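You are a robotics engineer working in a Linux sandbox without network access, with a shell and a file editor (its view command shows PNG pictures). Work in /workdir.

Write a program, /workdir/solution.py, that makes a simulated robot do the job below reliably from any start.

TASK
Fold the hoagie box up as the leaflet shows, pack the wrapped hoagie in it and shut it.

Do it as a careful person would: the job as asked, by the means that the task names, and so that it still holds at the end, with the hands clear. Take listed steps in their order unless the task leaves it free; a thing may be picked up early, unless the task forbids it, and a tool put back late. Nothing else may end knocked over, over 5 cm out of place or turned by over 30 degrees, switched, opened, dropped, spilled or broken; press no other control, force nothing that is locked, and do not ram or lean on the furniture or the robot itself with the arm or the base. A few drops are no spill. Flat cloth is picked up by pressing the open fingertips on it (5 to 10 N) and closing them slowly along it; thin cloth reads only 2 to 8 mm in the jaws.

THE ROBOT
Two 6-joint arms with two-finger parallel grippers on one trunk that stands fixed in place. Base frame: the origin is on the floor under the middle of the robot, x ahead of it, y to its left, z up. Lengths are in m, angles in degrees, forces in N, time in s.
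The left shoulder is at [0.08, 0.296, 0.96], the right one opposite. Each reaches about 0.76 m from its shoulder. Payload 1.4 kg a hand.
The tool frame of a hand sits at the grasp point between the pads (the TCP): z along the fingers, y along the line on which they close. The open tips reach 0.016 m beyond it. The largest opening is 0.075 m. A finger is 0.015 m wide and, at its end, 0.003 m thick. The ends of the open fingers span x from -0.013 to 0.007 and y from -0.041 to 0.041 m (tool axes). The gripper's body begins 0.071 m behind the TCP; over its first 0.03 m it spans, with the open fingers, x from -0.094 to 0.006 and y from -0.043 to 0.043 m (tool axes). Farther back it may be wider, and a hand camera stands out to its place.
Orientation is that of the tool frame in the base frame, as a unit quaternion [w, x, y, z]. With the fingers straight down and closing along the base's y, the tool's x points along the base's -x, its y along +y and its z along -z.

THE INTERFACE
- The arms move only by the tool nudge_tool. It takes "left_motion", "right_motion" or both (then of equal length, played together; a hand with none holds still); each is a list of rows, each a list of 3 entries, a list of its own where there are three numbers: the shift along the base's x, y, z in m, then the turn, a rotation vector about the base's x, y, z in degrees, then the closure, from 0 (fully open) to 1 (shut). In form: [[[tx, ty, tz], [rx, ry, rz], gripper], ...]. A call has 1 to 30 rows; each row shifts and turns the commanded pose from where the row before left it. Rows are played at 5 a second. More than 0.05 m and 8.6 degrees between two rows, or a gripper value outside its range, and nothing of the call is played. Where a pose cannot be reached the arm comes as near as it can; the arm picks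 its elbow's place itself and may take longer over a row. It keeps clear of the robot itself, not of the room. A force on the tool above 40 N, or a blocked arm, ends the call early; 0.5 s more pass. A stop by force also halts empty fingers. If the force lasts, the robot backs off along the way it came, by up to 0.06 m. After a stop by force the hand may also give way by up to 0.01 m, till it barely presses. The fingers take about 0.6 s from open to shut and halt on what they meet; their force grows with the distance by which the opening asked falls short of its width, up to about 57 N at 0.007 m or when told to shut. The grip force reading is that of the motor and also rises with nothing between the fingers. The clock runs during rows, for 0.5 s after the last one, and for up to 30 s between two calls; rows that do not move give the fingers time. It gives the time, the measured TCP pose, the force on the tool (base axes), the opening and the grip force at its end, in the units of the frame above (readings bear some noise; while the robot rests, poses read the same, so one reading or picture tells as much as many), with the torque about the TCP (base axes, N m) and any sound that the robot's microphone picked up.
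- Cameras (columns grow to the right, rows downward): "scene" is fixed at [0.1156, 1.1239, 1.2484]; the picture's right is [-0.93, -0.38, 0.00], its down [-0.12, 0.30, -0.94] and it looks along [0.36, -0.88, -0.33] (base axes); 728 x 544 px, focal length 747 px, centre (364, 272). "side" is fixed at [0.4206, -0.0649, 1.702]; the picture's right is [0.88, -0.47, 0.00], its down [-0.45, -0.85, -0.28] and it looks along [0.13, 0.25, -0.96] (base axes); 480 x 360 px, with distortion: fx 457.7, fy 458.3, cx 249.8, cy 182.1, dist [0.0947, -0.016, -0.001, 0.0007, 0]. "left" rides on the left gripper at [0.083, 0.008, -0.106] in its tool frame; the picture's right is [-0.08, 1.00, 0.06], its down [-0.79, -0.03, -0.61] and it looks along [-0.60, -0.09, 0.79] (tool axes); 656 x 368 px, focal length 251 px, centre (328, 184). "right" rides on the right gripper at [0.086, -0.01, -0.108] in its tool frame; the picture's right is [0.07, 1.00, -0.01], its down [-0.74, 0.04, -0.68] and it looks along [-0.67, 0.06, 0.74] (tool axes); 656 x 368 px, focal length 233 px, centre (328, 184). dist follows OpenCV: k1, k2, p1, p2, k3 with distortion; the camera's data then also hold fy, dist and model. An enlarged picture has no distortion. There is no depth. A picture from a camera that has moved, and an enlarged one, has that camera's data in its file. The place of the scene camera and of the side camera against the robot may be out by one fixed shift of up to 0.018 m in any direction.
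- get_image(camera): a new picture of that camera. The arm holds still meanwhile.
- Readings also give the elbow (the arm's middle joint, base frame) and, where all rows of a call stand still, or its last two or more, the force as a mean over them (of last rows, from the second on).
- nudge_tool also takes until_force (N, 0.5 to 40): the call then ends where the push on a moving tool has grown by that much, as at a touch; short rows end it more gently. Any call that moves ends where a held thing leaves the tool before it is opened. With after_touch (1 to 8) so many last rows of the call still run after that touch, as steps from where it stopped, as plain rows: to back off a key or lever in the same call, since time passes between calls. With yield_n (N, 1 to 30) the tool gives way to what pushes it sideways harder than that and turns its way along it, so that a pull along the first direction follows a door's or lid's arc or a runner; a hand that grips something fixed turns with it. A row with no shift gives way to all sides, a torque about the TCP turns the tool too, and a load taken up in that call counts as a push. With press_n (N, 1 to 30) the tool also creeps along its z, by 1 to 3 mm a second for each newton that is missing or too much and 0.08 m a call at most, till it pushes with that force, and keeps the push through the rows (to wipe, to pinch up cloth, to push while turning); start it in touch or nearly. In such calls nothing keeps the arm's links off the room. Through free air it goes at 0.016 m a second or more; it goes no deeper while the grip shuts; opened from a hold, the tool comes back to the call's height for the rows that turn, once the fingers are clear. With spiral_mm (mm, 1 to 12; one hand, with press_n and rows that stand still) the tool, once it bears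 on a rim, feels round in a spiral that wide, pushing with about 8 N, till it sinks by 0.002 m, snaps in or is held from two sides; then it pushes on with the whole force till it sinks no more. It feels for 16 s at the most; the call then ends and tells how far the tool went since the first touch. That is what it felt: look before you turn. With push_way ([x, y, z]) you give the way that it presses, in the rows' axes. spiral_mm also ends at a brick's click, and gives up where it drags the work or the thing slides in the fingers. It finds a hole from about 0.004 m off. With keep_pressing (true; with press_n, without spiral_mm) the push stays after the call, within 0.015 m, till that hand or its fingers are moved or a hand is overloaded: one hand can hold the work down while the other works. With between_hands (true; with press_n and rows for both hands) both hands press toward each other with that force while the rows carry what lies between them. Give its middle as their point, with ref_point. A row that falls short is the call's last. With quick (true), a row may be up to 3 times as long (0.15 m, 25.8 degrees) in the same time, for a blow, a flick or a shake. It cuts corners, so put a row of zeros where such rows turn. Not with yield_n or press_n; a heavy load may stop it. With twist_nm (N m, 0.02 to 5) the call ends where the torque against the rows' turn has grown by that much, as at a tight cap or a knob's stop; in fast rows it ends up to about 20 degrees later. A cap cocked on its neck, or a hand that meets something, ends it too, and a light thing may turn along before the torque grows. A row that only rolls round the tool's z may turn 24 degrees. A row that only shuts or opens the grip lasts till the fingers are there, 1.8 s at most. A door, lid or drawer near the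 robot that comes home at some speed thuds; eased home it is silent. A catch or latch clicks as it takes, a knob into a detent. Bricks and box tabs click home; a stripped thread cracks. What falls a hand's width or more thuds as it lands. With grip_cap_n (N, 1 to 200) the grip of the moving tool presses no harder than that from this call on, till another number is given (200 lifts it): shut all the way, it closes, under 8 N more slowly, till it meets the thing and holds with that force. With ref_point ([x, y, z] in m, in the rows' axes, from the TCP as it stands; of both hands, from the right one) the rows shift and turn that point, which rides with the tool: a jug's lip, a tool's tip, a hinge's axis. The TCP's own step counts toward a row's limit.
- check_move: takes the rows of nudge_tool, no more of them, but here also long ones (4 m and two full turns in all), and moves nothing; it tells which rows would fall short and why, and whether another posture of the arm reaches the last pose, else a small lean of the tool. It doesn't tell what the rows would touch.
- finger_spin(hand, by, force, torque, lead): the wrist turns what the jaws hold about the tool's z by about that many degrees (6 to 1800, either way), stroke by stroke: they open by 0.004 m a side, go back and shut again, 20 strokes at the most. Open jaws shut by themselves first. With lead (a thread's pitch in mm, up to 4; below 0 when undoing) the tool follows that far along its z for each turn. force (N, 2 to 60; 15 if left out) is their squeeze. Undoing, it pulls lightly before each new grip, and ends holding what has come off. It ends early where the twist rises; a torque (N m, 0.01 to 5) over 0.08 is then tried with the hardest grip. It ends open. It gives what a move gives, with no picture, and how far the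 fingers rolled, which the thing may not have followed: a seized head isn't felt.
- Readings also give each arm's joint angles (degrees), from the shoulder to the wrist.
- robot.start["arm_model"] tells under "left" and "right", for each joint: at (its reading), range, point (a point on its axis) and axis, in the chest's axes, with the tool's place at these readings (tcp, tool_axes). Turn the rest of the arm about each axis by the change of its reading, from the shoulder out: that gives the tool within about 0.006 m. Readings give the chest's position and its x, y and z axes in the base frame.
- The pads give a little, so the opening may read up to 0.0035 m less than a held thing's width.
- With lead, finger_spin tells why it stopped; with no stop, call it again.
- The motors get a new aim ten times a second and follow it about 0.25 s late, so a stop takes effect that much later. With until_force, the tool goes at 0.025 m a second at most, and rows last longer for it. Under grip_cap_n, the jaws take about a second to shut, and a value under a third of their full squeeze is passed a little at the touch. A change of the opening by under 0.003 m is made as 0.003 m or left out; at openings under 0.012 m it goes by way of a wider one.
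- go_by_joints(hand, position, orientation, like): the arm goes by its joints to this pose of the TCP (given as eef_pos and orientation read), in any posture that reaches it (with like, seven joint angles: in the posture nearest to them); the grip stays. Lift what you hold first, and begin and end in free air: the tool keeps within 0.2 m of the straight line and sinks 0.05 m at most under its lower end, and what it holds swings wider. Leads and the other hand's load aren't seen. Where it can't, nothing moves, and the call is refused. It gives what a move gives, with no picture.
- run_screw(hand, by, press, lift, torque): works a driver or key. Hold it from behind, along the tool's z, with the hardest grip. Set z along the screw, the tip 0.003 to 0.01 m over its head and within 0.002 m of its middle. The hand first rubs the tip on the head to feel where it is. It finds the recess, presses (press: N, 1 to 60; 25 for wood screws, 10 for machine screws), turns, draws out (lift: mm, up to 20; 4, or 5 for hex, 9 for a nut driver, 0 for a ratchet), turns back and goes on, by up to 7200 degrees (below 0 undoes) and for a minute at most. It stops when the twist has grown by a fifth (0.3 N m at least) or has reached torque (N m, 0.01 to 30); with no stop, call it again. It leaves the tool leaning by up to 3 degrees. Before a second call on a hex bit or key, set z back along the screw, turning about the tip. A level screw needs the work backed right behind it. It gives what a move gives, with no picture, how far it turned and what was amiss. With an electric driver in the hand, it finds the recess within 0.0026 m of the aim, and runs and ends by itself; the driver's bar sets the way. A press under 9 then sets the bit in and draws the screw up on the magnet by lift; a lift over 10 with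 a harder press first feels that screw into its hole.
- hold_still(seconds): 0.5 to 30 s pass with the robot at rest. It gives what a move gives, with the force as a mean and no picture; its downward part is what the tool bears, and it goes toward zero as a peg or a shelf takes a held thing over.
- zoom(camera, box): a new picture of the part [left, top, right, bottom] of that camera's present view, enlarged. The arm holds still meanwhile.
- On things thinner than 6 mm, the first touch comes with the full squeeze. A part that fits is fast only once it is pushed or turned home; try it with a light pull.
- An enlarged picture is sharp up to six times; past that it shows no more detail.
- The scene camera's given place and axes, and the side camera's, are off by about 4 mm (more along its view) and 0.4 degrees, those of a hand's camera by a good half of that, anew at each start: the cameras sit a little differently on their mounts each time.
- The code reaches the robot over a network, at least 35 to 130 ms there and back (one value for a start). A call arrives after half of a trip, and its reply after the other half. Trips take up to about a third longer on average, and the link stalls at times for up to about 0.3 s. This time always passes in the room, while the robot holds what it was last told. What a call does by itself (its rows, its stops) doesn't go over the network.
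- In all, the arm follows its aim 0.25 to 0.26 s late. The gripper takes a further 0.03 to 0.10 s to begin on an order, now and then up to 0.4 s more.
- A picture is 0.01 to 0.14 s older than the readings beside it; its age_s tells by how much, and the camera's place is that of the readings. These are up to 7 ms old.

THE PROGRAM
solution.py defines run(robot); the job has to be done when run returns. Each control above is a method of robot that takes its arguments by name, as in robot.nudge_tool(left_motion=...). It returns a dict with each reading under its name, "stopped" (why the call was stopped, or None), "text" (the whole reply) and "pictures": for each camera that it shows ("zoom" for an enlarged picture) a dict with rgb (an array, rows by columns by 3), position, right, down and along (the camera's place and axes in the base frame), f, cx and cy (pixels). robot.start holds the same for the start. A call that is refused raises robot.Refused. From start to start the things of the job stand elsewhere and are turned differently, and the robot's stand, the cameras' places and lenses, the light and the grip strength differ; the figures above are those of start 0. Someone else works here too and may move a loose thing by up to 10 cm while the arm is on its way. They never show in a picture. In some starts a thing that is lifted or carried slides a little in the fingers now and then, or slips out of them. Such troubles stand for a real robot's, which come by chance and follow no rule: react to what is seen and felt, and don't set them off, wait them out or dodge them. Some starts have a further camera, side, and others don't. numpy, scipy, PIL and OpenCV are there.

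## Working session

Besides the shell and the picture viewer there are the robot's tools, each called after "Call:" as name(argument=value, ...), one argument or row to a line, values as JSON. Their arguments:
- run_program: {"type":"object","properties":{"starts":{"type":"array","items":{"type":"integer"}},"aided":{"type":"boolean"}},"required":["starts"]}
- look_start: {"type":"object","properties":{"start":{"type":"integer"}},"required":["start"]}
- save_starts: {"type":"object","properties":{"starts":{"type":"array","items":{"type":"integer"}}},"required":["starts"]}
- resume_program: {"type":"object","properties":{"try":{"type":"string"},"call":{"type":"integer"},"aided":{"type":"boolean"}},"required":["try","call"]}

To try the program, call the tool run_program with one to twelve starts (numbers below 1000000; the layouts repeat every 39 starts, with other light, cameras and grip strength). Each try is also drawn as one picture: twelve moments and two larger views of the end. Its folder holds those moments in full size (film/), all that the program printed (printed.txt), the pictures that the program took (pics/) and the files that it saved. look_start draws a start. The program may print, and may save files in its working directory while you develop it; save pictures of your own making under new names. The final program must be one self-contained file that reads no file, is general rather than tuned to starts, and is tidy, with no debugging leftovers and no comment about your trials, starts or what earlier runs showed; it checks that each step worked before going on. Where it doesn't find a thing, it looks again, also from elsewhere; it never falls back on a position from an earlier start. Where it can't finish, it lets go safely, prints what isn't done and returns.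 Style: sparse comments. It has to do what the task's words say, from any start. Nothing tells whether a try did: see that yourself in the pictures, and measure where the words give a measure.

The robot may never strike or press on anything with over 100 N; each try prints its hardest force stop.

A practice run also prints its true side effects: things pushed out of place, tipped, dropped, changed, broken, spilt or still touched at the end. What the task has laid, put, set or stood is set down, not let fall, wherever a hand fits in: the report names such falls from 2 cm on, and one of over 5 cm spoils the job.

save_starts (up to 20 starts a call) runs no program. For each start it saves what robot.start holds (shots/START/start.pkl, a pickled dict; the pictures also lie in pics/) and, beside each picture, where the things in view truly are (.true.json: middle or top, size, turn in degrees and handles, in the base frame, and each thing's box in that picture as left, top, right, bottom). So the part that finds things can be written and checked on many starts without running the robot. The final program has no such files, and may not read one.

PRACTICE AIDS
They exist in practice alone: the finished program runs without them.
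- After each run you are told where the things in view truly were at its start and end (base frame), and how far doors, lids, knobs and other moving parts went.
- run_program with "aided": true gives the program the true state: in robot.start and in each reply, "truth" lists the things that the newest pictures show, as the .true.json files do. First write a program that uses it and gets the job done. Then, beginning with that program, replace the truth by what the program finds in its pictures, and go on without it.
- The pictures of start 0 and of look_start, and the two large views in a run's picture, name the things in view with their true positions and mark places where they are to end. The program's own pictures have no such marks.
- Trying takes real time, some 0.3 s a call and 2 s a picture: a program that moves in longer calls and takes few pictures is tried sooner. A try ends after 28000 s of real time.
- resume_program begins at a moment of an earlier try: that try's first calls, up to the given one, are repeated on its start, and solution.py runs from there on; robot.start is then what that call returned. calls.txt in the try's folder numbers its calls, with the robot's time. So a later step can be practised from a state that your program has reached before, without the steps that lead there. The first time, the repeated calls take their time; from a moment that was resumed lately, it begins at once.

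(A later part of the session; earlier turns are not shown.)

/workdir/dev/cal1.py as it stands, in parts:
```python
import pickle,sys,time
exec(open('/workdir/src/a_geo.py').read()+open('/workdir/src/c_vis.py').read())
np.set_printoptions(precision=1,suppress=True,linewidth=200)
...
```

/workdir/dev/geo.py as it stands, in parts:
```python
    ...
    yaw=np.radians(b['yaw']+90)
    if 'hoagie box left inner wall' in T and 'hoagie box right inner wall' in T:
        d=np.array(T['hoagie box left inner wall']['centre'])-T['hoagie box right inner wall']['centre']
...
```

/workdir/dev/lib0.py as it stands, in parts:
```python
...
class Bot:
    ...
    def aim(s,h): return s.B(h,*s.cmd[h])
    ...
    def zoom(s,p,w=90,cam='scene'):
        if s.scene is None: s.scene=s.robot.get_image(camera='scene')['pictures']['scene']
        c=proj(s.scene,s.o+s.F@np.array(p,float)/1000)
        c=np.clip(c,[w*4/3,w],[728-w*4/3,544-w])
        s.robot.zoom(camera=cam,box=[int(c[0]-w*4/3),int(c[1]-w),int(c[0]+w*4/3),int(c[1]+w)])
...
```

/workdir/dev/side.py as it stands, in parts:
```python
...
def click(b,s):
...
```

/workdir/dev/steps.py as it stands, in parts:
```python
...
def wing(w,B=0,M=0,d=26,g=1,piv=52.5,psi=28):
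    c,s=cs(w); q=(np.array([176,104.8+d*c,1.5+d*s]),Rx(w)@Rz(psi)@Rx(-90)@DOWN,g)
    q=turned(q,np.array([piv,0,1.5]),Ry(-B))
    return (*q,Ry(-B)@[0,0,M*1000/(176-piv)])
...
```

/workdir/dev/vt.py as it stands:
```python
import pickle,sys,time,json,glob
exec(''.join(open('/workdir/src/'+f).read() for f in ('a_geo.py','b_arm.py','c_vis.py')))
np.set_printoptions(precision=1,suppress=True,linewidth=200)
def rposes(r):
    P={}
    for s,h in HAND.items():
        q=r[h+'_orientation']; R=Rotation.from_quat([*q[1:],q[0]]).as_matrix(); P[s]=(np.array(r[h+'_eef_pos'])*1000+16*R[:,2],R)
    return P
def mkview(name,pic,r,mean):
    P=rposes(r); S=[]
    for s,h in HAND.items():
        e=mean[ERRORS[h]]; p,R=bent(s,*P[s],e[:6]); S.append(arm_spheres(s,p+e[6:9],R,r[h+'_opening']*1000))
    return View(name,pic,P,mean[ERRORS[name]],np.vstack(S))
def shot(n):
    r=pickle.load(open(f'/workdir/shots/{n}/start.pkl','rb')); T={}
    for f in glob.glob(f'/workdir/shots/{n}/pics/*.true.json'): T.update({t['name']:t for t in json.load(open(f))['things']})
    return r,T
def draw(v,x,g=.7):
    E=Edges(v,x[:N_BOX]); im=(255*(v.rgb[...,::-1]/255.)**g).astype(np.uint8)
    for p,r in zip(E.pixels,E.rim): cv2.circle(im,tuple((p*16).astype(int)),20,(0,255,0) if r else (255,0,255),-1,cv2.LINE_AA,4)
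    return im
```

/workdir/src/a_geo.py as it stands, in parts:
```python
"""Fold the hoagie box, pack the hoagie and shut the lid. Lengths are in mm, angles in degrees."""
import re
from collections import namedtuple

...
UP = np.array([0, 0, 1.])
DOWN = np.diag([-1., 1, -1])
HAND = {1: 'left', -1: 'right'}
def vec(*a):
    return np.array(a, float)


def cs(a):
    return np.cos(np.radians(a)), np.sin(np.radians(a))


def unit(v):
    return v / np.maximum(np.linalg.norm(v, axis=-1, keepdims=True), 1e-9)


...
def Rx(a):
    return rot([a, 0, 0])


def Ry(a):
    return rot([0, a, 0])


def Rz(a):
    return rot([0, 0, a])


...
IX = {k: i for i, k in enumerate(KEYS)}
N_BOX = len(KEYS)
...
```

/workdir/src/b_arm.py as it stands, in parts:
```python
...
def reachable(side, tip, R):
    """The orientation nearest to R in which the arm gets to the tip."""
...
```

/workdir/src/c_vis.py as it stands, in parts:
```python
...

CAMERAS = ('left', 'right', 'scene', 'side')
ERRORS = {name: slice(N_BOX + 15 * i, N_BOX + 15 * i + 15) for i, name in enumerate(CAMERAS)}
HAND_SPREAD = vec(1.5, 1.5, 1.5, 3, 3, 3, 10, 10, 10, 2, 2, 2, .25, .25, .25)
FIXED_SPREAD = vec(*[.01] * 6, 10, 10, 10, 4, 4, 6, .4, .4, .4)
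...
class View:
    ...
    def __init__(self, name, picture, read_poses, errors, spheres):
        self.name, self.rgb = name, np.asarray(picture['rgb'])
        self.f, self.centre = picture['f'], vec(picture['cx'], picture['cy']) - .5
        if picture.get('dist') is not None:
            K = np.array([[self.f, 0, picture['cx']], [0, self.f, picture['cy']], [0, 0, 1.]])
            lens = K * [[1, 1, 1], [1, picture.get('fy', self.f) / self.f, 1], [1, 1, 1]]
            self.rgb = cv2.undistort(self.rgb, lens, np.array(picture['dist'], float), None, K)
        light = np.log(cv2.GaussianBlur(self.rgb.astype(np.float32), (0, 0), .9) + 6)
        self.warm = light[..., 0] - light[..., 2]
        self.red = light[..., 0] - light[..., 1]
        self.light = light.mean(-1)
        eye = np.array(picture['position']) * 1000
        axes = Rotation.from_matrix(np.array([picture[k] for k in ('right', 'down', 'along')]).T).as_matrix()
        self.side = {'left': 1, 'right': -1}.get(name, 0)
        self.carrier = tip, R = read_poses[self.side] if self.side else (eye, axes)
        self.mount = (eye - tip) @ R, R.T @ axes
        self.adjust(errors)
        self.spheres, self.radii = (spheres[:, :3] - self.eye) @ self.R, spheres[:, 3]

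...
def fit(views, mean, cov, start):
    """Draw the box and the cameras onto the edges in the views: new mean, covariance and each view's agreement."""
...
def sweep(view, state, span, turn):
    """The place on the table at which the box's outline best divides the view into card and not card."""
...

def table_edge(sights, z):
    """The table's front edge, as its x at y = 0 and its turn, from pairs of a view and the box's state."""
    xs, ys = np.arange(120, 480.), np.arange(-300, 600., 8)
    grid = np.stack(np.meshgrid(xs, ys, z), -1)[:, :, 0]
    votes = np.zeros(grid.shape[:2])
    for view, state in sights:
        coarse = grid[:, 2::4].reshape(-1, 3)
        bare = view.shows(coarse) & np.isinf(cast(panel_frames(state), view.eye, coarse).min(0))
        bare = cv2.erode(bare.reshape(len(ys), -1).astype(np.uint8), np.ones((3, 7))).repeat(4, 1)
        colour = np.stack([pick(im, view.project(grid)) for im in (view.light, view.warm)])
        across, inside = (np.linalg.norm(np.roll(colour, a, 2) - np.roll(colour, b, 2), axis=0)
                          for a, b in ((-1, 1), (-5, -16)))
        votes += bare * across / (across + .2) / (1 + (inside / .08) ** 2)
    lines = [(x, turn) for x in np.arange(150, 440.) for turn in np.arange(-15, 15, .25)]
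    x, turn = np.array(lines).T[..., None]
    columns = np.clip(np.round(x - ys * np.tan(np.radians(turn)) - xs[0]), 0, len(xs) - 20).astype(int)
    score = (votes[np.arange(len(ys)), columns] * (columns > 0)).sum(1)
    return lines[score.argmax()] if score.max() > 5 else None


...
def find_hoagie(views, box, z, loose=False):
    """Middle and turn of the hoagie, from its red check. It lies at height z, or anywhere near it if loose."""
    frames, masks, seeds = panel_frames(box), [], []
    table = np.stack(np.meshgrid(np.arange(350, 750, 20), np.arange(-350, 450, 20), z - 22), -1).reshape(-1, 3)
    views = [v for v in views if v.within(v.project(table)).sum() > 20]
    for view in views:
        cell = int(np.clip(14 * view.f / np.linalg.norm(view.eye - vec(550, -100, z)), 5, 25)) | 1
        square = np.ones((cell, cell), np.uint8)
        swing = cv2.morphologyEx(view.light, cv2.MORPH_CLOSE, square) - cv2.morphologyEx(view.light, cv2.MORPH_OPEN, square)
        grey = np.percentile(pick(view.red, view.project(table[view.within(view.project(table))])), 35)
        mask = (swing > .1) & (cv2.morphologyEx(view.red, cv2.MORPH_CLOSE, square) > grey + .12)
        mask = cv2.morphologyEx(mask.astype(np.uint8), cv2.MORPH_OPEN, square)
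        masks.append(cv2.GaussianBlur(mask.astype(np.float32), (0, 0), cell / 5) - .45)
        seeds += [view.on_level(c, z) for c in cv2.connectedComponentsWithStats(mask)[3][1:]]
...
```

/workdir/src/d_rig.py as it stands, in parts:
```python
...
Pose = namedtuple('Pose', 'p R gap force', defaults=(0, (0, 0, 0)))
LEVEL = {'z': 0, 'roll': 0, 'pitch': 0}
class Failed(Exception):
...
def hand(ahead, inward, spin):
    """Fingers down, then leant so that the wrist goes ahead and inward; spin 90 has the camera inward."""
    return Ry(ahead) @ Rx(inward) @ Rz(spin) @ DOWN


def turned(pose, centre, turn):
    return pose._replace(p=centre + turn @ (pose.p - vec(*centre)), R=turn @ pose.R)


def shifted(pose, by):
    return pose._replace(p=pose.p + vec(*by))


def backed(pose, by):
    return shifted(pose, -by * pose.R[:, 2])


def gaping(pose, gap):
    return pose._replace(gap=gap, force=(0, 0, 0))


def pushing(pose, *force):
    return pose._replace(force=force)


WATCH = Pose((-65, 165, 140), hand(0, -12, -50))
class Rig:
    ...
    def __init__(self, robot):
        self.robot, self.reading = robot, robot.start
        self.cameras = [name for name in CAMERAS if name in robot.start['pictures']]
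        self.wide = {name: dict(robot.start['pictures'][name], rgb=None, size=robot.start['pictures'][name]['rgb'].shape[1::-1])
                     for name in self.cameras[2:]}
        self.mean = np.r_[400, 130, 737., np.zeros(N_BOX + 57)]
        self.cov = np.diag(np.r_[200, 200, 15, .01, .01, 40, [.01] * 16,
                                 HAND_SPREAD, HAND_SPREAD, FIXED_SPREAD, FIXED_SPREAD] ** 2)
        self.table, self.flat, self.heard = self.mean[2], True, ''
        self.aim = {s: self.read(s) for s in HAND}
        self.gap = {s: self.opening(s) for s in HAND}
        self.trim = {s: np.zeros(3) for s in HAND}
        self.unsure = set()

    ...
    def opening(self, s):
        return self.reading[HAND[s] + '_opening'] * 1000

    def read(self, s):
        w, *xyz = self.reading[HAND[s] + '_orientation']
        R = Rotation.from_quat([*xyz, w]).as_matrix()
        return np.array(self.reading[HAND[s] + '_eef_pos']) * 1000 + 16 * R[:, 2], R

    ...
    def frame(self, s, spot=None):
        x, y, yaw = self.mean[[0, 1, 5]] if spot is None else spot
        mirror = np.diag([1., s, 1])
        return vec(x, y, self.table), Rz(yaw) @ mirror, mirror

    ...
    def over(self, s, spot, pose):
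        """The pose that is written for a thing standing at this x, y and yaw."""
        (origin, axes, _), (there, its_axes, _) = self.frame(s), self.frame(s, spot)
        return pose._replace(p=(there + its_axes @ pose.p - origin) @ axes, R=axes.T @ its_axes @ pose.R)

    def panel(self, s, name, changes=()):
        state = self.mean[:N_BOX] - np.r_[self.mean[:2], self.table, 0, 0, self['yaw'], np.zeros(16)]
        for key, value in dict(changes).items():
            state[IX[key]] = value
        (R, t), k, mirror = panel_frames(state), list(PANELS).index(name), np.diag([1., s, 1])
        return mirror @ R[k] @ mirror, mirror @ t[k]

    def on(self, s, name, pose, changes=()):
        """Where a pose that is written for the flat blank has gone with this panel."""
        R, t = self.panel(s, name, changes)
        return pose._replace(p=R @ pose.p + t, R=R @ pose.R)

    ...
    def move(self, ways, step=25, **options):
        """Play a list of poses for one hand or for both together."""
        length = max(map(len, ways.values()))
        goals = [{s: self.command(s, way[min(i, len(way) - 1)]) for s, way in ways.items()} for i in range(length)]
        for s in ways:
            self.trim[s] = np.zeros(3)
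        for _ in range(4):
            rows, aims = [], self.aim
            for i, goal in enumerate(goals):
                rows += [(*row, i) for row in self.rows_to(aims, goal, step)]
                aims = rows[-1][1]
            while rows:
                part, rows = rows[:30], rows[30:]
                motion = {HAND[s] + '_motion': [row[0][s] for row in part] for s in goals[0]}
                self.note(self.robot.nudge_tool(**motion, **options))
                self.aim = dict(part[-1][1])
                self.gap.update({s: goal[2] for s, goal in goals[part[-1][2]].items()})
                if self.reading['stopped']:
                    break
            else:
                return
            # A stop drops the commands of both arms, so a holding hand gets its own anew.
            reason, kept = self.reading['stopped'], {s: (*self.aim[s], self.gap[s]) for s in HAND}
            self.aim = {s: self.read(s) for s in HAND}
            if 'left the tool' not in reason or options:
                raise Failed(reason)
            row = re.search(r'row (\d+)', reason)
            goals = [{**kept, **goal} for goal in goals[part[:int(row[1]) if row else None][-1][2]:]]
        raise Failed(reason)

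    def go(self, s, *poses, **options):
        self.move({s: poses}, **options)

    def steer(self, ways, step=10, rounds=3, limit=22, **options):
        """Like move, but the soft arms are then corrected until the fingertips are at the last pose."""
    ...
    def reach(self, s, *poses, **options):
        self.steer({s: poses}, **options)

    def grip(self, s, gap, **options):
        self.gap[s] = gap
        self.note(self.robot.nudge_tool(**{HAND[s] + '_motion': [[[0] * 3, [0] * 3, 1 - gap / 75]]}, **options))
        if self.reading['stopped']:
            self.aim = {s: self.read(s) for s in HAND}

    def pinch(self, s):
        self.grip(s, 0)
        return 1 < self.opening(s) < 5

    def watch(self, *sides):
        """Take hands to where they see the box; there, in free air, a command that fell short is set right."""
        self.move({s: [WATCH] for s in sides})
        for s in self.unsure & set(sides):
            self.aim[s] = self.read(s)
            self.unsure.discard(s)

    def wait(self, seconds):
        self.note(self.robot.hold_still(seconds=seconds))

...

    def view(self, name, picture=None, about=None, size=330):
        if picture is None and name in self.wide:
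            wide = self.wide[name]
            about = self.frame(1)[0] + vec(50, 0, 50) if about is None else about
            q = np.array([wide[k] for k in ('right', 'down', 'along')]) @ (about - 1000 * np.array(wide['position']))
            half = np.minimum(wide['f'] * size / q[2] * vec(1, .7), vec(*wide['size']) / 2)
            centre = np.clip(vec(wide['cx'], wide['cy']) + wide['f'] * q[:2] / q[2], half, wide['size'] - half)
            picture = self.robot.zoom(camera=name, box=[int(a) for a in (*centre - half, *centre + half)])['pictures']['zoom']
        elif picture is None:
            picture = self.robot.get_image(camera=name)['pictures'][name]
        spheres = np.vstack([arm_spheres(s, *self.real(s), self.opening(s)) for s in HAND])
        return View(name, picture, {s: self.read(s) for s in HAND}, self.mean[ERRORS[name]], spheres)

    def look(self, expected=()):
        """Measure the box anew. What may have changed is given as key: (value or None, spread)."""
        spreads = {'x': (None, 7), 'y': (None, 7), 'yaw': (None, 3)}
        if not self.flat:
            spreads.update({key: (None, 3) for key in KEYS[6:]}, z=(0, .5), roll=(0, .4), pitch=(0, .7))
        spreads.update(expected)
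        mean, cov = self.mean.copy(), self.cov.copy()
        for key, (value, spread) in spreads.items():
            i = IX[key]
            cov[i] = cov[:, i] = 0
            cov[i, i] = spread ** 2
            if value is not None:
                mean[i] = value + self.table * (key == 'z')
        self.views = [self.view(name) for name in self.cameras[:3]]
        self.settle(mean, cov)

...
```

```bash
cd /workdir && python3 - <<'P'
s=open('/workdir/src/d_rig.py').read()
s=s.replace('''            self.trim[s] = np.zeros(3)
        for _ in range(4):
''','''            self.trim[s] = np.zeros(3)
        self.play(goals, step, options)

    def play(self, goals, step, options):
        for _ in range(4):
''').replace("not in reason or options:","not in reason or self.carrying:")
a=s.index("        self.gap[s] = gap\n"); b=s.index("    def pinch")
s=s[:a]+"        self.play([{s: (*self.aim[s], gap)}], 10, options)\n\n"+s[b:]
s=s.replace("self.table, self.flat, self.heard = self.mean[2], True, ''","self.table, self.edge, self.flat, self.carrying, self.heard = self.mean[2], None, True, False, ''\n        self.views, self.hold = [], None")
a=s.index("        self.cameras = "); b=s.index("        self.mean = np.r_")
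s=s[:a]+"        self.scene = robot.start['pictures']['scene']\n"+s[b:]
s=s.replace("np.zeros(N_BOX + 57)","np.zeros(N_BOX + 42)").replace(""" [.01] * 16,
                                 HAND_SPREAD, HAND_SPREAD, FIXED_SPREAD, FIXED_SPREAD]""",""" [.01] * 16, HAND_SPREAD, HAND_SPREAD, FIXED_SPREAD]""")
a=s.index("    def view(self"); b=s.index("        spheres = np.vstack")
s=s[:a]+'''    def view(self, name, about=None, size=300):
        if name == 'scene' and about is not None:
            wide, full = self.scene, vec(*np.shape(self.scene['rgb'])[1::-1])
            q = np.array([wide[k] for k in ('right', 'down', 'along')]) @ (about - 1000 * np.array(wide['position']))
            half = full / 2 * min(2 * wide['f'] * size / q[2] / full[0], 1)
            centre = np.clip(vec(wide['cx'], wide['cy']) + wide['f'] * q[:2] / q[2], half, full - half)
            picture = self.robot.zoom(camera=name, box=[int(a) for a in (*centre - half, *centre + half)])['pictures']['zoom']
        else:
            picture = self.robot.get_image(camera=name)['pictures'][name]
'''+s[b:]
s=s.replace("[self.view(name) for name in self.cameras[:3]]","[self.view(name, mean[:3] + vec(50, 0, 50)) for name in CAMERAS]")
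open('/workdir/src/d_rig.py','w').write(s)
s=open('/workdir/src/c_vis.py').read()
s=s.replace("('left', 'right', 'scene', 'side')","('left', 'right', 'scene')")
a=s.index("        if picture.get('dist')"); b=s.index("        light = np.log")
s=s[:a]+s[b:]
open('/workdir/src/c_vis.py','w').write(s)
P
cat > src/e_job.py <<'P'


# ---------------------------------------------------------------- finding the things

SURVEY = [Pose(p, hand(*lean)) for p, lean in (
    ((-50, 115, 110), (-20, -20, 0)), ((-40, 130, 80), (-40, -20, -90)), ((40, 150, 110), (0, -50, -90)),
    ((0, 160, 95), (-10, -58, 0)), ((0, 150, 110), (-30, -45, 60)), ((-30, 230, 90), (8, -20, 85)),
    ((-20, 130, 85), (-30, 0, 0)), ((-50, 120, 90), (0, -20, -90)))] + [WATCH]


def find_blank(rig):
    for attempt in range(4):
        found = [(view, *sweep(view, rig.mean[:N_BOX], 210, 54)) for view in map(rig.view, ('left', 'scene'))]
        start = np.r_[max(found, key=lambda f: f[2])[1], rig.mean[N_BOX:]]
        for view, state, _ in found:
            start[ERRORS[view.name]][6:9] = start[:3] - state[:3]
        if np.linalg.norm(found[0][1] - found[1][1]) < 80:
            mean, cov, agreement = fit([f[0] for f in found], rig.mean, rig.cov, start)
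            if (agreement[:, 0] > .45 * agreement[:, 1] + 2).all():
                rig.mean, rig.cov, rig.table = mean, cov, mean[2]
                return
        spot = 400, np.clip(start[1], 0, 150) - 20 * attempt, 0
        rig.move({s: [rig.over(s, spot, shifted(WATCH, (0, 0, 20 * attempt + 30)))] for s in HAND})
    raise Failed('the flat box was not found')


def find_edge(rig):
    edge = table_edge(rig.views, rig.mean[:N_BOX])
    if edge and (not rig.edge or abs(edge[0] - rig.edge[0]) < 8 and abs(edge[1] - rig.edge[1]) < 2):
        rig.edge = edge


def survey(rig):
    """Find the blank and the table's edge, and learn the arms' errors by viewing the blank in many postures."""
    find_blank(rig)
    spot = np.clip(rig['x'], 390, 430), np.clip(rig['y'], 0, 130), 0
    for pose in SURVEY:
        rig.move({s: [rig.over(s, spot, pose)] for s in HAND})
        rig.look({'x': (None, .3), 'y': (None, .3), 'yaw': (None, .1)})
    for nearer in (30, 60, 90):
        find_edge(rig)
        if rig.edge:
            return
        rig.move({s: [rig.over(s, spot, shifted(WATCH, (-nearer, 0, 40)))] for s in HAND})
        rig.look()
    raise Failed('the edge of the table was not found')


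def edge_x(rig, y):
    return rig.edge[0] - y * np.tan(np.radians(rig.edge[1]))


def work_spot(rig):
    return max(400, edge_x(rig, 10) + 70), 10, 0


# ---------------------------------------------------------------- the hoagie

def see_hoagie(rig, about=(600, -130), loose=False):
    views = [rig.view(name, vec(*about[:2], rig.table), 250) for name in ('right', 'scene')]
    found = find_hoagie(views, rig.mean[:N_BOX], rig.table + 22.5, loose)
    if found:
        (x, y, z), yaw = found
        radial = np.degrees(np.arctan2(y + 300, x - 60))
        return vec(x, y, radial + (yaw - radial + 90) % 180 - 90)


def seek_hoagie(rig):
    for x, y in ((480, -190), (430, -300), (480, -100), (330, -250)):
        rig.go(-1, rig.over(-1, (x, y, 10), Pose((0, 0, 170), hand(-20, 0, 0), 75)))
        spot = see_hoagie(rig, (x + 120, y + 60))
        if spot is not None:
            return spot
    raise Failed('the hoagie was not found')


def hoagie_grasp(rig, spot):
    """The reachable grasp nearest to the middle of the hoagie, in the hoagie's axes."""
    ways = product((0, 20, 40, 55, 70), (22, 28, 35, 40), (0, 6, -6, 12, -12, 17, -17), (0, 10, -10))
    for along, lean, roll, spin in sorted(ways, key=lambda w: np.abs(w) @ (1, 1, 5, 4)):
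        pose = Pose(vec(-along, 0, max(9, 3 + .65 * abs(roll))), Rz(spin) @ Rx(roll) @ hand(-lean, 0, 0), 75)
        origin, axes, mirror = rig.frame(-1, spot)
        R = axes @ pose.R @ mirror
        if np.allclose(reachable(-1, origin + axes @ pose.p, R), R):
            return pose
    raise Failed('the hoagie is out of reach')


def take_hoagie(rig, spot):
    for _ in range(6):
        grasp = hoagie_grasp(rig, spot)
        rig.go(-1, rig.over(-1, spot, shifted(grasp, (0, 0, 75))), grip_cap_n=200)
        seen = see_hoagie(rig, spot)
        if seen is None or np.linalg.norm(seen - spot) > 12:
            spot = seek_hoagie(rig) if seen is None else seen
            continue
        spot, grasp = seen, hoagie_grasp(rig, seen)
        rig.reach(-1, rig.over(-1, spot, shifted(grasp, (0, 0, 45))), step=20)
        rig.reach(-1, rig.over(-1, spot, grasp), rounds=2, limit=10)
        rig.grip(-1, 0, grip_cap_n=6)
        rig.wait(1)
        if 35 < rig.opening(-1) < 64:
            return gaping(grasp, 0)
        rig.grip(-1, 75)
    raise Failed('the hoagie could not be grasped')


def leave_hoagie(rig, gap=72):
    here = rig.at(-1)
    rig.go(-1, gaping(here, gap), grip_cap_n=200)
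    rig.go(-1, gaping(shifted(here, (0, 0, 80)), gap))


def park_hoagie(rig, spot):
    """Slide the hoagie over the table to where it is out of the way and easy to reach."""
    grasp = take_hoagie(rig, spot)
    goal = vec(work_spot(rig)[0] + 220, np.clip(spot[1], -230, -190), 10)
    rig.reach(-1, rig.over(-1, goal, shifted(grasp, (0, 0, 3))), step=15, rounds=2)
    leave_hoagie(rig)
    seen = see_hoagie(rig, goal)
    return seek_hoagie(rig) if seen is None else seen


def clear_the_way(rig):
    spot = seek_hoagie(rig)
    for _ in range(4):
        corners = np.array(list(product((-88, 88), (-25, 25), (0,)))) @ Rz(spot[2]).T + spot
        if corners[:, 0].min() > work_spot(rig)[0] + 112 and corners[:, 1].max() < -115:
            rig.go(-1, rig.over(-1, (430, -170, 0), Pose((0, 0, 140), hand(-10, 0, -30))))
            return
        spot = park_hoagie(rig, spot)
    raise Failed('the hoagie could not be moved out of the way')


# ---------------------------------------------------------------- getting hold of the flat blank

def drag(rig, goal):
    """Slide the blank with one fingertip of each hand."""
    tips = {}
    for s in HAND:
        origin, axes, _ = rig.frame(s)
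        for p in (vec(0, 140, 3), vec(83, 135, 3), vec(170, 130, 3)):
            x, y, _ = origin + axes @ p
            tips[s] = Pose(p, Rz(-s * rig['yaw']) @ hand(0, -8, -70))
            if x > edge_x(rig, y) + 25:
                break
    start = rig.mean[[0, 1, 5]]
    rig.move({s: [shifted(tip, (0, 0, 60))] for s, tip in tips.items()})
    rig.look()
    if np.linalg.norm(rig.mean[[0, 1, 5]] - start) > 15:
        return
    rig.steer({s: [shifted(tip, (0, 0, 9))] for s, tip in tips.items()}, 20, 2)
    rig.steer({s: [pushing(tip, 0, 0, -4)] for s, tip in tips.items()}, 6, 1)
    ways = {}
    for s, tip in tips.items():
        here = rig.at(s)
        path = [rig.over(s, spot, here).p for spot in np.linspace(rig.mean[[0, 1, 5]], goal, 4)]
        ways[s] = [Pose(b, tip.R, 0, 2 * unit(b - a) - 4 * UP) for a, b in zip(path, path[1:])]
    rig.steer(ways)
    rig.move({s: [shifted(rig.at(s), (0, 0, up)) for up in (5, 60)] for s in HAND})
    rig.look(moved_to(goal))


def moved_to(spot, spread=10):
    return {'x': (spot[0], spread), 'y': (spot[1], spread), 'yaw': (spot[2], spread / 2.5)}


def slide_to_edge(rig):
    for attempt in range(7):
        goal = vec(edge_x(rig, 60) + 61, 60, rig.edge[1])
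        if (abs(rig.mean[[0, 1, 5]] - goal) < vec(4, 25, 2.5) * (1 + attempt / 8)).all():
            return
        drag(rig, goal)
        find_edge(rig)
    raise Failed('the blank could not be slid to the edge of the table')


def wing_grip(spin, bend):
    c, s = cs(bend)
    return Pose(vec(176, 104.8 + 26 * c, 1.5 + 26 * s), Rx(bend) @ Rz(spin) @ hand(0, -90, 0))


def back_turned(pose, angle):
    return turned(pose, (52.5, 0, 1.5), Ry(-angle))


def take_blank(rig):
    """Press the overhanging front wall down, so that the lid rises, and pinch the lid's left wing."""
    rig.look()
    for _ in range(3):
        slide_to_edge(rig)
        spin = np.interp(rig['x'], (250, 450), (6, 24))
        press = Pose(vec(-100, 30, 0), hand(np.interp(rig['x'], (220, 270, 340), (42, 28, 10)), 0, -90))
        jaws = [Pose(vec(176, 130, z) + k * Rz(spin)[:, 1], wing_grip(spin, 32).R, 52) for k, z in ((80, 40), (60, 8), (0, -3))]
        rig.move({1: [turned(pose, (-61, 0, 0), Ry(-14)) for pose in jaws[:2]], -1: [shifted(press, (15, 0, 50)), shifted(press, (0, 0, 15))]})
        rig.reach(-1, shifted(press, (0, 0, 9)))
        rig.flat = False
        for depth in (8, 12, 16):
            rig.reach(-1, shifted(press, (0, 0, -depth)), step=5)
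            rig.look({'pitch': (-14, 5), 'z': (15, 6), 'roll': (0, 2)})
            if rig['pitch'] < -10:
                break
        rig.reach(1, *(rig.on(1, 'lid', pose) for pose in jaws[1:]), step=15, rounds=2)
        held = rig.pinch(1)
        rig.go(-1, shifted(press, (15, 0, 55)))
        if held:
            return
        rig.go(1, *(rig.on(1, 'lid', pose) for pose in jaws[::-1]))
        rig.watch(1, -1)
        rig.look()
    raise Failed('the blank could not be picked up')


# ---------------------------------------------------------------- the back and front walls

BASE_HOLD = Pose(vec(-36, 15, 4), hand(-46, -20, -95))


def lid_push(angle, moment=0, r=92, v=98, spin=22, gap=None):
    """A fingertip behind the lid, while lid and back wall are in line at this angle."""
    c, s = cs(angle)
    gap = np.interp(angle, (130, 178), (6, 1)) if gap is None else gap
    R = Rz(spin * np.interp(angle, (20, 90, 120), (1, .2, 0))) @ hand(0, -np.interp(angle, (45, 90, 150), (60, 55, 48)), 0)
    return Pose(vec(52.5 + r * c + gap * s, v, 1.5 + r * s - gap * c), R, 0, vec(-s, 0, c) * moment / r)


def hard_push(angle, moment=0):
    c, s = cs(angle)
    gap = np.interp(angle, (110, 170), (7, 2))
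    R = Rz(np.interp(angle, (70, 110), (-10, 5))) @ hand(0, -np.interp(angle, (90, 150), (55, 35)), 0)
    return Pose(vec(52.5 + 68 * c + gap * s, 75, 1.5 + 68 * s - gap * c), R, 0, vec(-s, 0, c) * moment / 68)


def start_back_wall(rig):
    """Carry the blank onto the table by its wing, hold the base down and bend the back crease a first time."""
    grip = wing_grip(np.interp(rig['x'], (250, 450), (6, 24)), 50)
    spot = np.clip(410, edge_x(rig, 60) + 70, edge_x(rig, 60) + 210), 60, 0
    rig.go(1, back_turned(grip, 22))
    rig.reach(1, rig.over(1, spot, back_turned(grip, 22)), rig.over(1, spot, back_turned(grip, 14)), step=20)
    rig.go(-1, rig.over(-1, spot, shifted(BASE_HOLD, (0, 0, 70))))
    rig.look({**moved_to(spot), 'pitch': (-4, 3), 'z': (6, 5), 'roll': (2, 2), ('wing', 1): (50, 6)})
    rig.reach(-1, shifted(BASE_HOLD, (0, 0, 16)), step=20)
    rig.reach(-1, BASE_HOLD, pushing(BASE_HOLD, 0, 0, -16), step=8, rounds=1)
    here = rig.at(1)
    rig.go(1, *(pushing(back_turned(here, a), *Ry(-14 - a) @ (0, 0, 2.4)) for a in (10, 22, 34, 45)), step=15)
    rig.wait(2)
    rig.go(1, back_turned(here, 25), back_turned(here, 6), step=15)
    rig.grip(1, 38)
    rig.go(1, backed(rig.at(1), 55))
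    rig.look({'back': (21, 6), ('wing', 1): (30, 8)})


def fold_back_wall(rig):
    """Card springs back by almost half, so the wall is folded nearly flat to make it stay upright."""
    for _ in range(5):
        now = rig['back']
        if now > 88:
            break
        if now < 55:
            rig.go(1, lid_push(now + 20, v=200), lid_push(max(now - 10, 9), r=80, v=180))
            rig.reach(1, lid_push(max(now - 10, 8)), rounds=2, step=20)
            rig.go(1, *(lid_push(a, 300) for a in np.linspace(now, 133, 9)), step=20)
            rig.go(1, *(lid_push(a, 4.7 * max(a - 72, 0)) for a in np.linspace(120, 60, 5)), hard_push(55), step=20)
            rig.look({'back': (71, 10), ('wing', 1): (None, 8)})
            continue
        rig.go(1, hard_push(now - 14))
        rig.go(1, *(hard_push(a, 300 * (a - now) / (137 - now)) for a in np.linspace(now + 3, 135, 5)), step=12)
        for angle, moment in ((142, 600), (148, 900), (152, 1200), (154, 1500), (156, 1800), (158, 2100)):
            rig.go(1, hard_push(angle, moment), step=8)
            if rig.at(1).p[2] < 30:
                break
        rig.wait(8)
        rig.go(1, hard_push(145, 400), *(hard_push(a, 5 * max(a - 92, 0)) for a in (130, 110, 90, 68)), step=10)
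        rig.look({'back': (94, 8), 'lid': (-13, 8), ('back ear', 1): (-38, 15), ('back ear', -1): (-38, 15)})
    else:
        raise Failed('the back wall does not stay up')
    rig.go(1, Pose((90, 185, 75), hand(-8, -55, 0)), Pose((0, 230, 130), hand(-8, -40, 0)))
    here = rig.at(-1)
    rig.go(-1, shifted(here, (0, 0, 2)), shifted(here, (0, 0, 60)))


def front_grip(rig, s, pitch, changes=()):
    pose = rig.on(s, 'front', Pose(vec(-88.5, 45, 1.5), DOWN), changes)
    return pose._replace(R=hand(pitch - 90, -20, -90))


def holding(rig, s, push=22, front=88, roll=0, pitch=0):
    """The hand that pinches the front wall, with the wall at this angle and the other end of the box raised."""
    pose = rig.on(s, 'front', rig.hold, {**LEVEL, 'front': front})
    pose = turned(turned(pose, (52.5, 0, 0), Ry(pitch)), (0, 180, 0), Rx(-roll))
    return pushing(pose, 0, 0, -push)


def take_front(rig, s):
    """Pinch the front wall. While it lies flat, the left hand first rocks the box back by its lid to raise it."""
    for _ in range(4):
        tipped = rig['front'] + rig['pitch'] < 14
        if tipped:
            tip = rig.on(1, 'tuck', Pose(vec(224, 75, 1.5), DOWN)).p
            slope = np.degrees(np.arctan2(tip[2], tip[0] - 52.5))
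            rig.move({1: [Pose((0, 220, 160), hand(-8, -45, 0)), lid_push(slope + 15, 0, 185, 190, 34, -7), lid_push(slope + 15, 0, 172, 75, 34, -7)],
                      s: [gaping(backed(front_grip(rig, s, 50, {'pitch': 18, 'z': 16}), 85), 66)]})
            for by in (15, 28), (36,), (44,):
                rig.go(1, *(lid_push(slope - a, 0, 172, 75, 34, -7) for a in by))
                rig.look({**moved_to(rig.mean[[0, 1, 5]] + (8, 0, 0)), 'pitch': (16, 7), 'z': (17, 7), 'roll': (0, 2), 'back': (None, 8)})
                if rig['pitch'] > 11:
                    break
        slope = rig['front'] + rig['pitch']
        grip = gaping(front_grip(rig, s, max(slope, 50)), 66 if slope < 35 else 36)
        rig.go(s, backed(grip, 60))
        rig.reach(s, grip, step=15, rounds=2)
        held = rig.pinch(s)
        if tipped:
            rig.go(1, lid_push(96, 0, 200, 130, 34, -7), Pose((-20, 210, 150), hand(0, -25, 0)), WATCH)
        if held:
            break
        rig.go(s, grip, backed(grip, 70))
        rig.watch(s)
        rig.look({'front': (None, 10)})
    else:
        raise Failed('the front wall could not be pinched')
    if slope < 80:
        stages = ((12, 60, 3), (4, 72, 3)) * int(slope < 35) + ((0, 85, 5), (0, 92, 10))
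        rig.go(s, *(pushing(front_grip(rig, s, a, {'roll': 0, 'pitch': p, 'z': .9 * p, 'front': a - p}), 0, 0, -n)
                    for p, a, n in stages), step=12)
    rig.look({'front': (87, 5), 'back': (None, 6)})
    (R, t), here = rig.panel(s, 'front'), rig.at(s)
    rig.hold = Pose((here.p - t) @ R, R.T @ here.R)
    spot = work_spot(rig)
    if (abs(rig.mean[[0, 1, 5]] - spot) > (15, 20, 5)).any():
        lifted = shifted(holding(rig, s, 0), (0, 0, 3))
        rig.go(s, lifted)
        rig.reach(s, rig.over(s, spot, lifted), step=15)
        rig.go(s, rig.over(s, spot, holding(rig, s)), step=10)
        rig.look({**moved_to(spot), 'front': (88, 4)})
    else:
        rig.go(s, holding(rig, s), step=10)
        rig.look({'front': (88, 4)})


def leave_front(rig, s, rest):
    rig.go(s, *(holding(rig, s, n, a) for n, a in ((3, 88), (2, 44 + rest / 2), (0, rest))), step=15)
    rig.grip(s, 34)
    rig.go(s, backed(rig.at(s), 60))
    rig.watch(s)
    rig.look({'front': (rest, 6)})


# ---------------------------------------------------------------- the ears and the side walls

def fold_ear(rig, s, name):
    w = 1 if name == 'back ear' else -1
    first, then = (hand(-25, -45, 60), hand(-42, -45, 60)) if w > 0 else [hand(8, -20, 90)] * 2

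    def at(inward, out, R, push=(0, 0), z=32):
        return Pose(vec(w * (52.5 - inward), 112.4 + out, z), R, 0, (-w * push[0], push[1], 0))

    for attempt in range(4):
        if rig[name, s] > 70:
            return
        if w > 0:
            rig.go(s, Pose((-20, 210, 110), hand(-10, -40, 50)), at(30, 95, first, z=70), at(-42, 85, first), at(-48, 32, first))
        else:
            rig.go(s, at(-22, 60, first, z=90), at(-22, 34, first))
        rig.reach(s, at(0, 30, first, (2.5, 0)), at(25, 28, then, (2.5, -.5)))
        rig.trim[s] /= 2
        rig.reach(s, at(24, 0, then, (0, -3)))
        rig.reach(s, at(24, -20 - 3 * attempt, then, (-1, -2.5)))
        rig.wait(3)
        rig.go(s, at(28, 0, then, (0, -1)), at(28, 22, then), backed(at(28, 25, then), 70), step=15)
        rig.watch(s)
        rig.look({(name, s): (80, 12)})
    if rig[name, s] < 62:
        raise Failed(f'the {HAND[s]} {name} does not stay in')


def flatten_wing(rig, s):
    """The wing by which the blank was carried would stand in the way of the side wall."""
    def grip(bend, gap=0):
        pose = turned(Pose(vec(172.5, 132.8, 1.5), Ry(90) @ hand(0, -45, 90), gap), (0, 104.8, 1.5), Rx(bend))
        return rig.on(s, 'lid', pose)

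    for attempt in range(3):
        bend = rig['wing', s]
        if bend < 8:
            return
        rig.go(s, Pose((-10, 185, 135), hand(-15, -35, 90)), backed(grip(bend, 52), 50))
        rig.reach(s, grip(bend, 52), step=20, rounds=2)
        if rig.pinch(s):
            rig.go(s, grip(5), grip(-14 - 6 * attempt))
            rig.wait(2)
            rig.go(s, grip(-4))
        rig.grip(s, 52)
        rig.go(s, backed(rig.at(s), 50), Pose((-20, 195, 140), hand(-10, -30, 60)))
        rig.watch(s)
        rig.look({('wing', s): (0, 12), 'lid': (None, 5)})


def spoke(angle):
    return vec(0, *cs(angle))


def side_grip(angle, gap=0, moment=0):
    R = Rx(angle - 90) @ hand(np.interp(angle, (20, 70), (0, -30)), 0, 0)
    return Pose(vec(-20, 115.7, 1.5) + 106 * spoke(angle), R, gap, spoke(angle + 90) * moment / 106)


def side_push(outer, inner=0, moment=150):
    """One jaw behind the inner wall. As that rolls over, the jaws open so that the other stays behind the outer wall."""
    tip = (vec(-15, 115.7, 1.5) + 61.1 * spoke(outer) + 6.7 * spoke(outer + min(inner, 90))
           + 40 * spoke(outer + inner) - 4 * spoke(outer + inner + 90))
    R = hand(np.interp(outer, (20, 60), (0, -32)), -np.interp(outer + inner, (30, 90, 180, 270), (58, 42, 18, 0)), 0)
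    gap = np.clip((np.interp(inner, (110, 150), (128, 120)) - tip[1]) / R[1, 1], 0, 75) if inner else 0
    return Pose(tip + R[:, 1] * gap / 2, R, gap, spoke(outer + inner + 90) * moment / (40 if inner else 108))


def start_side_wall(rig, s):
    """Raise this end of the box, pinch the side wall's end and bend it, so that it stays off the table."""
    R = Rz(12) @ Rx(36 - 90) @ DOWN
    end = Pose(vec(-20, 220, 1.5), DOWN)
    for roll in (7, 10, 13):
        rig.move({s: [Pose((-20, 250, 100), R, 52)] * (roll == 7) + [Pose((-30, 285, 45), R, 52)], -s: [holding(rig, -s, -1, 88, roll, 4)]})
        rig.look({'roll': (s * (roll - 2), 3), 'pitch': (3, 3), 'z': (2.5 * roll, 8)})
        tip = rig.on(s, ('inner', s), end).p
        if tip[2] > 28:
            break
    rig.reach(s, Pose(vec(tip[0], tip[1] + 8, max(tip[2] - 4, 28)), R, 52), Pose(tip + (0, 0, 3), R, 52), step=15, rounds=2)
    if rig.pinch(s):
        rig.move({s: [side_grip(30, 0, 150)], -s: [holding(rig, -s, 3)]}, step=8)
        rig.go(-s, holding(rig, -s), step=10)
        rig.go(s, side_grip(50, 0, 150), side_grip(75, 0, 150), step=15)
        rig.wait(2)
        rig.go(s, side_grip(45))
        rig.grip(s, 45)
        rig.go(s, backed(side_grip(45, 45), 45))
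        rig.look({('outer', s): (33, 10), ('top', s): (3, 6), ('inner', s): (3, 6)})
    else:
        rig.move({s: [Pose((-30, 285, 55), R, 52)], -s: [holding(rig, -s, 0, 88, roll), holding(rig, -s)]}, step=12)
        rig.look()


def roll_side_wall(rig, s):
    """Sweep the outer wall up, roll the inner wall over the ears and stroke it down until its tabs click."""
    start = min(rig['outer', s] - 16, 30)
    under = side_push(max(start, 10), 0, 0)
    rig.go(s, shifted(under, (0, 45, 10)), under)
    rig.go(s, *(side_push(a) for a in (35, 50, 65, 80, 90)), step=15)
    rig.go(s, *(side_push(90, a) for a in (20, 45, 70, 90, 110, 130, 155)), step=12)
    rig.heard = ''
    for gap in (10, 8.5, 11.5):
        jaws = Pose(vec(-12, 112, 28), hand(-27, 0, 0), gap)
        rig.go(s, jaws)
        for down, push in ((8, 6), (16, 8)):
            if 'click' not in rig.heard:
                rig.go(s, pushing(shifted(jaws, (0, 0, -down)), 0, 0, -push), step=6)
        if 'click' in rig.heard:
            break
    rig.go(s, shifted(jaws, (0, 0, -6)))
    rig.grip(s, 38)
    rig.go(s, gaping(shifted(jaws, (-8, 0, 62)), 38))
    rig.watch(s)
    shape = (90, 80, 100, 90, 90) if 'click' in rig.heard else (51, 45, 61, 85, 85)
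    spread = 2 if 'click' in rig.heard else 12
    rig.look({(name, s): (a, spread) for name, a in zip(('outer', 'top', 'inner', 'front ear', 'back ear'), shape)})
    return 'click' in rig.heard and rig['outer', s] > 80


def fold_side_wall(rig, s):
    for _ in range(6):
        if rig['outer', s] < 18:
            start_side_wall(rig, s)
        elif roll_side_wall(rig, s):
            return
    raise Failed(f'the {HAND[s]} side wall did not click home')


def fold_ears(rig, s):
    for name in ('front ear', 'back ear'):
        fold_ear(rig, s, name)
    flatten_wing(rig, s)


# ---------------------------------------------------------------- packing

def pack(rig):
    spot = seek_hoagie(rig)
    for _ in range(5):
        if hoagie_grasp(rig, spot).p[0] < -21:
            spot = park_hoagie(rig, spot)
            continue
        grasp = take_hoagie(rig, spot)

        def carried(u, v, z, yaw=90):
            return shifted(turned(grasp, (0, 0, 0), Rz(-yaw)), (u, v, z))

        rig.reach(-1, shifted(rig.at(-1), (0, 0, 14)), step=8)
        rig.reach(-1, carried(110, 250, 14, 45), carried(-3, 235, 14), step=20, rounds=2)
        rig.reach(-1, carried(-3, 225, 76), step=20, rounds=2)
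        rig.reach(-1, carried(-3, 0, 76), step=20)
        rig.reach(-1, carried(0, 0, 40))
        rig.reach(-1, carried(2, 0, 3), rounds=2)
        leave_hoagie(rig, 66)
        rig.watch(-1)
        rig.look()
        return
    raise Failed('the hoagie could not be put in the box')


# ---------------------------------------------------------------- the lid

def lid_turned(pose, angle):
    return turned(pose, (52.5, 0, 62.6), Ry(-angle))


def wing_pinch(bend, gap=0):
    pose = Pose(vec(52.5, 130.8, 118.6), hand(0, -52, -90), gap)
    return lid_turned(turned(pose, (52.5, 104.8, 0), Rz(bend)), -5)


def wing_jaws(v, before, gap, push=(0, 0)):
    """Jaws from the side around lid and wing, the front one so far before the lid."""
    return Pose(vec(57.5 - before + gap / 2, v, 112), hand(3, -55, -90), gap, (-push[0], -push[1], 0))


def fold_wing(rig, s, other):
    """Bend the wing, then squeeze it flat on the lid, while the other hand holds the lid at this pose."""
    rig.go(s, *(pushing(wing_pinch(a), 0, 0, -2) for a in (30, 60, 90, 110, 125)), step=12)
    rig.wait(3)
    rig.go(s, wing_pinch(100), wing_pinch(75))
    rig.grip(s, 30)
    rig.go(s, backed(wing_pinch(75, 30), 45), Pose((10, 165, 135), wing_pinch(45).R, 30), wing_jaws(160, 32, 60))
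    rig.look({('wing', s): (70, 10), 'lid': (-5, 4), 'z': (0, 2), 'pitch': (0, 2)})
    rig.go(s, wing_jaws(128, 32, 60))
    rig.move({s: [wing_jaws(108, 32, 60, (.5, 4)), wing_jaws(86, 28, 60, (-1, 3))], -s: [pushing(other, 0, -2.5, -1)]}, 10)
    rig.move({s: [wing_jaws(82, 20, 36, (0, 2))], -s: [pushing(other, 0, -1.5, -1)]}, 5)
    rig.move({s: [wing_jaws(82, 8, 10)], -s: [other]}, 5)


def fold_wings(rig):
    rig.move({s: [Pose((20, 230, 150), hand(-10, -40, -70), 60), backed(wing_pinch(0, 60), 50)] for s in HAND})
    rig.steer({s: [wing_pinch(0, 60)] for s in HAND}, 20, 2)
    if not all([rig.pinch(s) for s in HAND]):
        raise Failed('the wings could not be pinched')
    fold_wing(rig, 1, wing_pinch(0))
    rig.mean[IX['wing', 1]] = 167
    fold_wing(rig, -1, wing_jaws(82, 8, 10))
    rig.wait(4)
    rig.move({s: [wing_jaws(82, 28, 50)] for s in HAND})
    rig.move({s: [wing_jaws(125, 28, 50), wing_jaws(170, 28, 50)] for s in HAND}, 15)
    rig.watch(1, -1)
    rig.look({('wing', 1): (97, 10), ('wing', -1): (97, 10), 'lid': (-10, 5)})


def tuck_pinch(lid, tuck, gap=0, along=32, v=20):
    pose = Pose(vec(52.5, v, 164.1 + along), hand(0, -55, -90), gap)
    return lid_turned(turned(pose, (52.5, 0, 164.1), Ry(-tuck)), lid)


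def fold_tuck(rig):
    for _ in range(3):
        if rig['tuck'] > 38:
            return
        grip = tuck_pinch(rig['lid'] + 1.45 * (rig['back'] - 90), rig['tuck'], 52)
        rig.go(-1, Pose((40, 190, 230), hand(0, -55, -90), 52), backed(grip, 70))
        rig.reach(-1, grip, step=20, rounds=2)
        if rig.pinch(-1):
            rig.go(-1, *(pushing(tuck_pinch(-3, a), 1, 0, -4) for a in (35, 60, 82)), step=12)
            rig.wait(3)
            rig.go(-1, tuck_pinch(-5, 45))
        rig.grip(-1, 30)
        rig.go(-1, backed(rig.at(-1), 60))
        rig.look({'tuck': (46, 12), 'lid': (None, 5)})
    if rig['tuck'] < 30:
        raise Failed('the tuck flap does not stay folded')


def lid_press(angle, moment=0, gap=4, v=0):
    c, s = cs(angle)
    return Pose(vec(52.5 - 74 * s + gap * c, v, 62.6 + 74 * c + .6 * gap * s), hand(0, -30, -90), 0, vec(-c, 0, -s) * moment / 74)


def tuck_press(lid, tuck, moment=0, lid_moment=0, gap=4, along=40):
    """A fingertip on the tuck flap that gives these moments about the flap's crease and about the lid's."""
    c, s = cs(lid + tuck)
    normal, push = vec(-c, 0, -s), moment / along
    drag = (push * (along + 101.5 * cs(tuck)[0]) - lid_moment) / (101.5 * cs(tuck)[1])
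    R = hand(np.interp(lid + tuck, (60, 160), (-18, -45)), -22, -90)
    return Pose(tuck_pinch(lid, tuck, 0, along, 0).p - gap * normal, R, 0, normal * push + vec(s, 0, -c) * drag)


def shut(rig):
    """The right hand draws the lid over by the tuck flap and steers that in; the left presses the lid home."""
    lid, tuck = rig['lid'] + 1.4 * (rig['back'] - 90), rig['tuck']
    near = tuck_press(lid, tuck, gap=15)
    rig.go(-1, shifted(near, (-15, 20, 25)), near)
    rig.reach(-1, tuck_press(lid, tuck), tuck_press(10, tuck + 3, 60, 200), tuck_press(24, tuck + 8, 100, 300), rounds=2)
    rig.reach(-1, tuck_press(27, 72, 220, 300), rounds=2)
    rig.reach(-1, tuck_press(29, 108, 300, 300), rounds=2)
    rig.look({'lid': (31, 6), 'tuck': (112, 8)})
    rig.go(1, lid_press(30, 0, 30, 150), lid_press(30, 0, 30), lid_press(30))
    rig.trim[-1] *= 0
    for lid, tuck in ((34, 118), (44, 118), (54, 118), (66, 112)):
        rig.steer({1: [lid_press(lid, 300)], -1: [tuck_press(lid, tuck, 230, 50)]}, 6, 2, 15)
    rig.look({'lid': (66, 5), 'tuck': (107, 6)})
    rig.move({1: [lid_press(74, 400)], -1: [tuck_press(67, 100, gap=25, along=25)]}, 8)
    rig.watch(-1)
    rig.go(1, lid_press(82, 500), lid_press(90, 800), step=6)
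    rig.wait(12)
    rig.go(1, lid_press(90), lid_press(90, 0, 100, 120))
    rig.watch(1)
    rig.look({'lid': (90, 5), 'tuck': (89, 3)})


STEPS = [('finding the box', survey),
         ('moving the hoagie aside', clear_the_way),
         ('picking up the blank', take_blank),
         ('bending the back wall', start_back_wall),
         ('folding the back wall', fold_back_wall),
         ('folding the front wall', take_front, -1),
         ('folding the left ears', fold_ears, 1),
         ('changing hands', leave_front, -1, 50),
         ('holding the front wall', take_front, 1),
         ('folding the right ears', fold_ears, -1),
         ('folding the right side wall', fold_side_wall, -1),
         ('changing hands', leave_front, 1, 88),
         ('holding the front wall', take_front, -1),
         ('folding the left side wall', fold_side_wall, 1),
         ('letting go of the box', leave_front, -1, 88),
         ('packing the hoagie', pack),
         ('folding the wings', fold_wings),
         ('folding the tuck flap', fold_tuck),
         ('shutting the lid', shut)]
P
sed -i 's/^from collections import namedtuple/from collections import namedtuple\nfrom itertools import product/' src/a_geo.py
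python3 - <<'P'
s=open('/workdir/src/c_vis.py').read()
s=s.replace("def table_edge(sights, z):","def table_edge(views, state):").replace(", from pairs of a view and the box's state","").replace("np.meshgrid(xs, ys, z)","np.meshgrid(xs, ys, state[2])").replace("for view, state in sights:","for view in views:")
open('/workdir/src/c_vis.py','w').write(s)
exec(open('/workdir/dev/vt.py').read())
import collections
A=collections.defaultdict(list)
for n in range(39):
    r,T=shot(n); d=np.subtract(T['hoagie box left inner wall']['centre'],T['hoagie box right inner wall']['centre']); Q=Rz(np.degrees(np.arctan2(-d[0],d[1]))); c=np.array(T['hoagie box']['centre'])
    for k,t in T.items():
        if 'pivot' in t: A[k].append(np.r_[(t['pivot']-c)@Q,(t['centre']-c)@Q]*1000)
for k,v in A.items():
    if 'right' not in k: print(k[11:],np.mean(v,0))
P
```

```text
Traceback (most recent call last):
  File "<stdin>", line 8, in <module>
KeyError: 'hoagie box right inner wall'
```

```bash
cd /workdir && python3 - <<'P'
exec(open('/workdir/dev/vt.py').read())
import collections
A=collections.defaultdict(list)
for n in range(39):
    r,T=shot(n)
    try: d=np.subtract(T['hoagie box left inner wall']['centre'],T['hoagie box right inner wall']['centre'])
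    except KeyError: continue
    Q=Rz(np.degrees(np.arctan2(-d[0],d[1]))); c=np.array(T['hoagie box']['centre'])
    for k,t in T.items():
        if 'pivot' in t: A[k].append(np.r_[(t['pivot']-c)@Q,(t['centre']-c)@Q]*1000)
for k,v in A.items():
    if 'right' not in k: print(k[11:],np.mean(v,0))
P
```

```text
left front ear [-83.9 112.3   0.  -81.6 135.4   0. ]
left outer wall [  0.  115.7   0.    0.  146.4   0. ]
left wall top [  0.1 176.8   0.   -0.  180.3   0. ]
left inner wall [ -0.  183.5   0.    0.1 213.6   0. ]
left back ear [ 83.8 112.5   0.   81.6 135.5   0. ]
front wall [-52.3   0.    0.  -82.7  -0.1   0. ]
back wall [52.6 -0.2  0.  83.2 -0.1  0. ]
left lid wing [162.5 104.8   0.  164.3 127.    0. ]
lid [113.6  -0.2   0.  164.5  -0.1   0. ]
```

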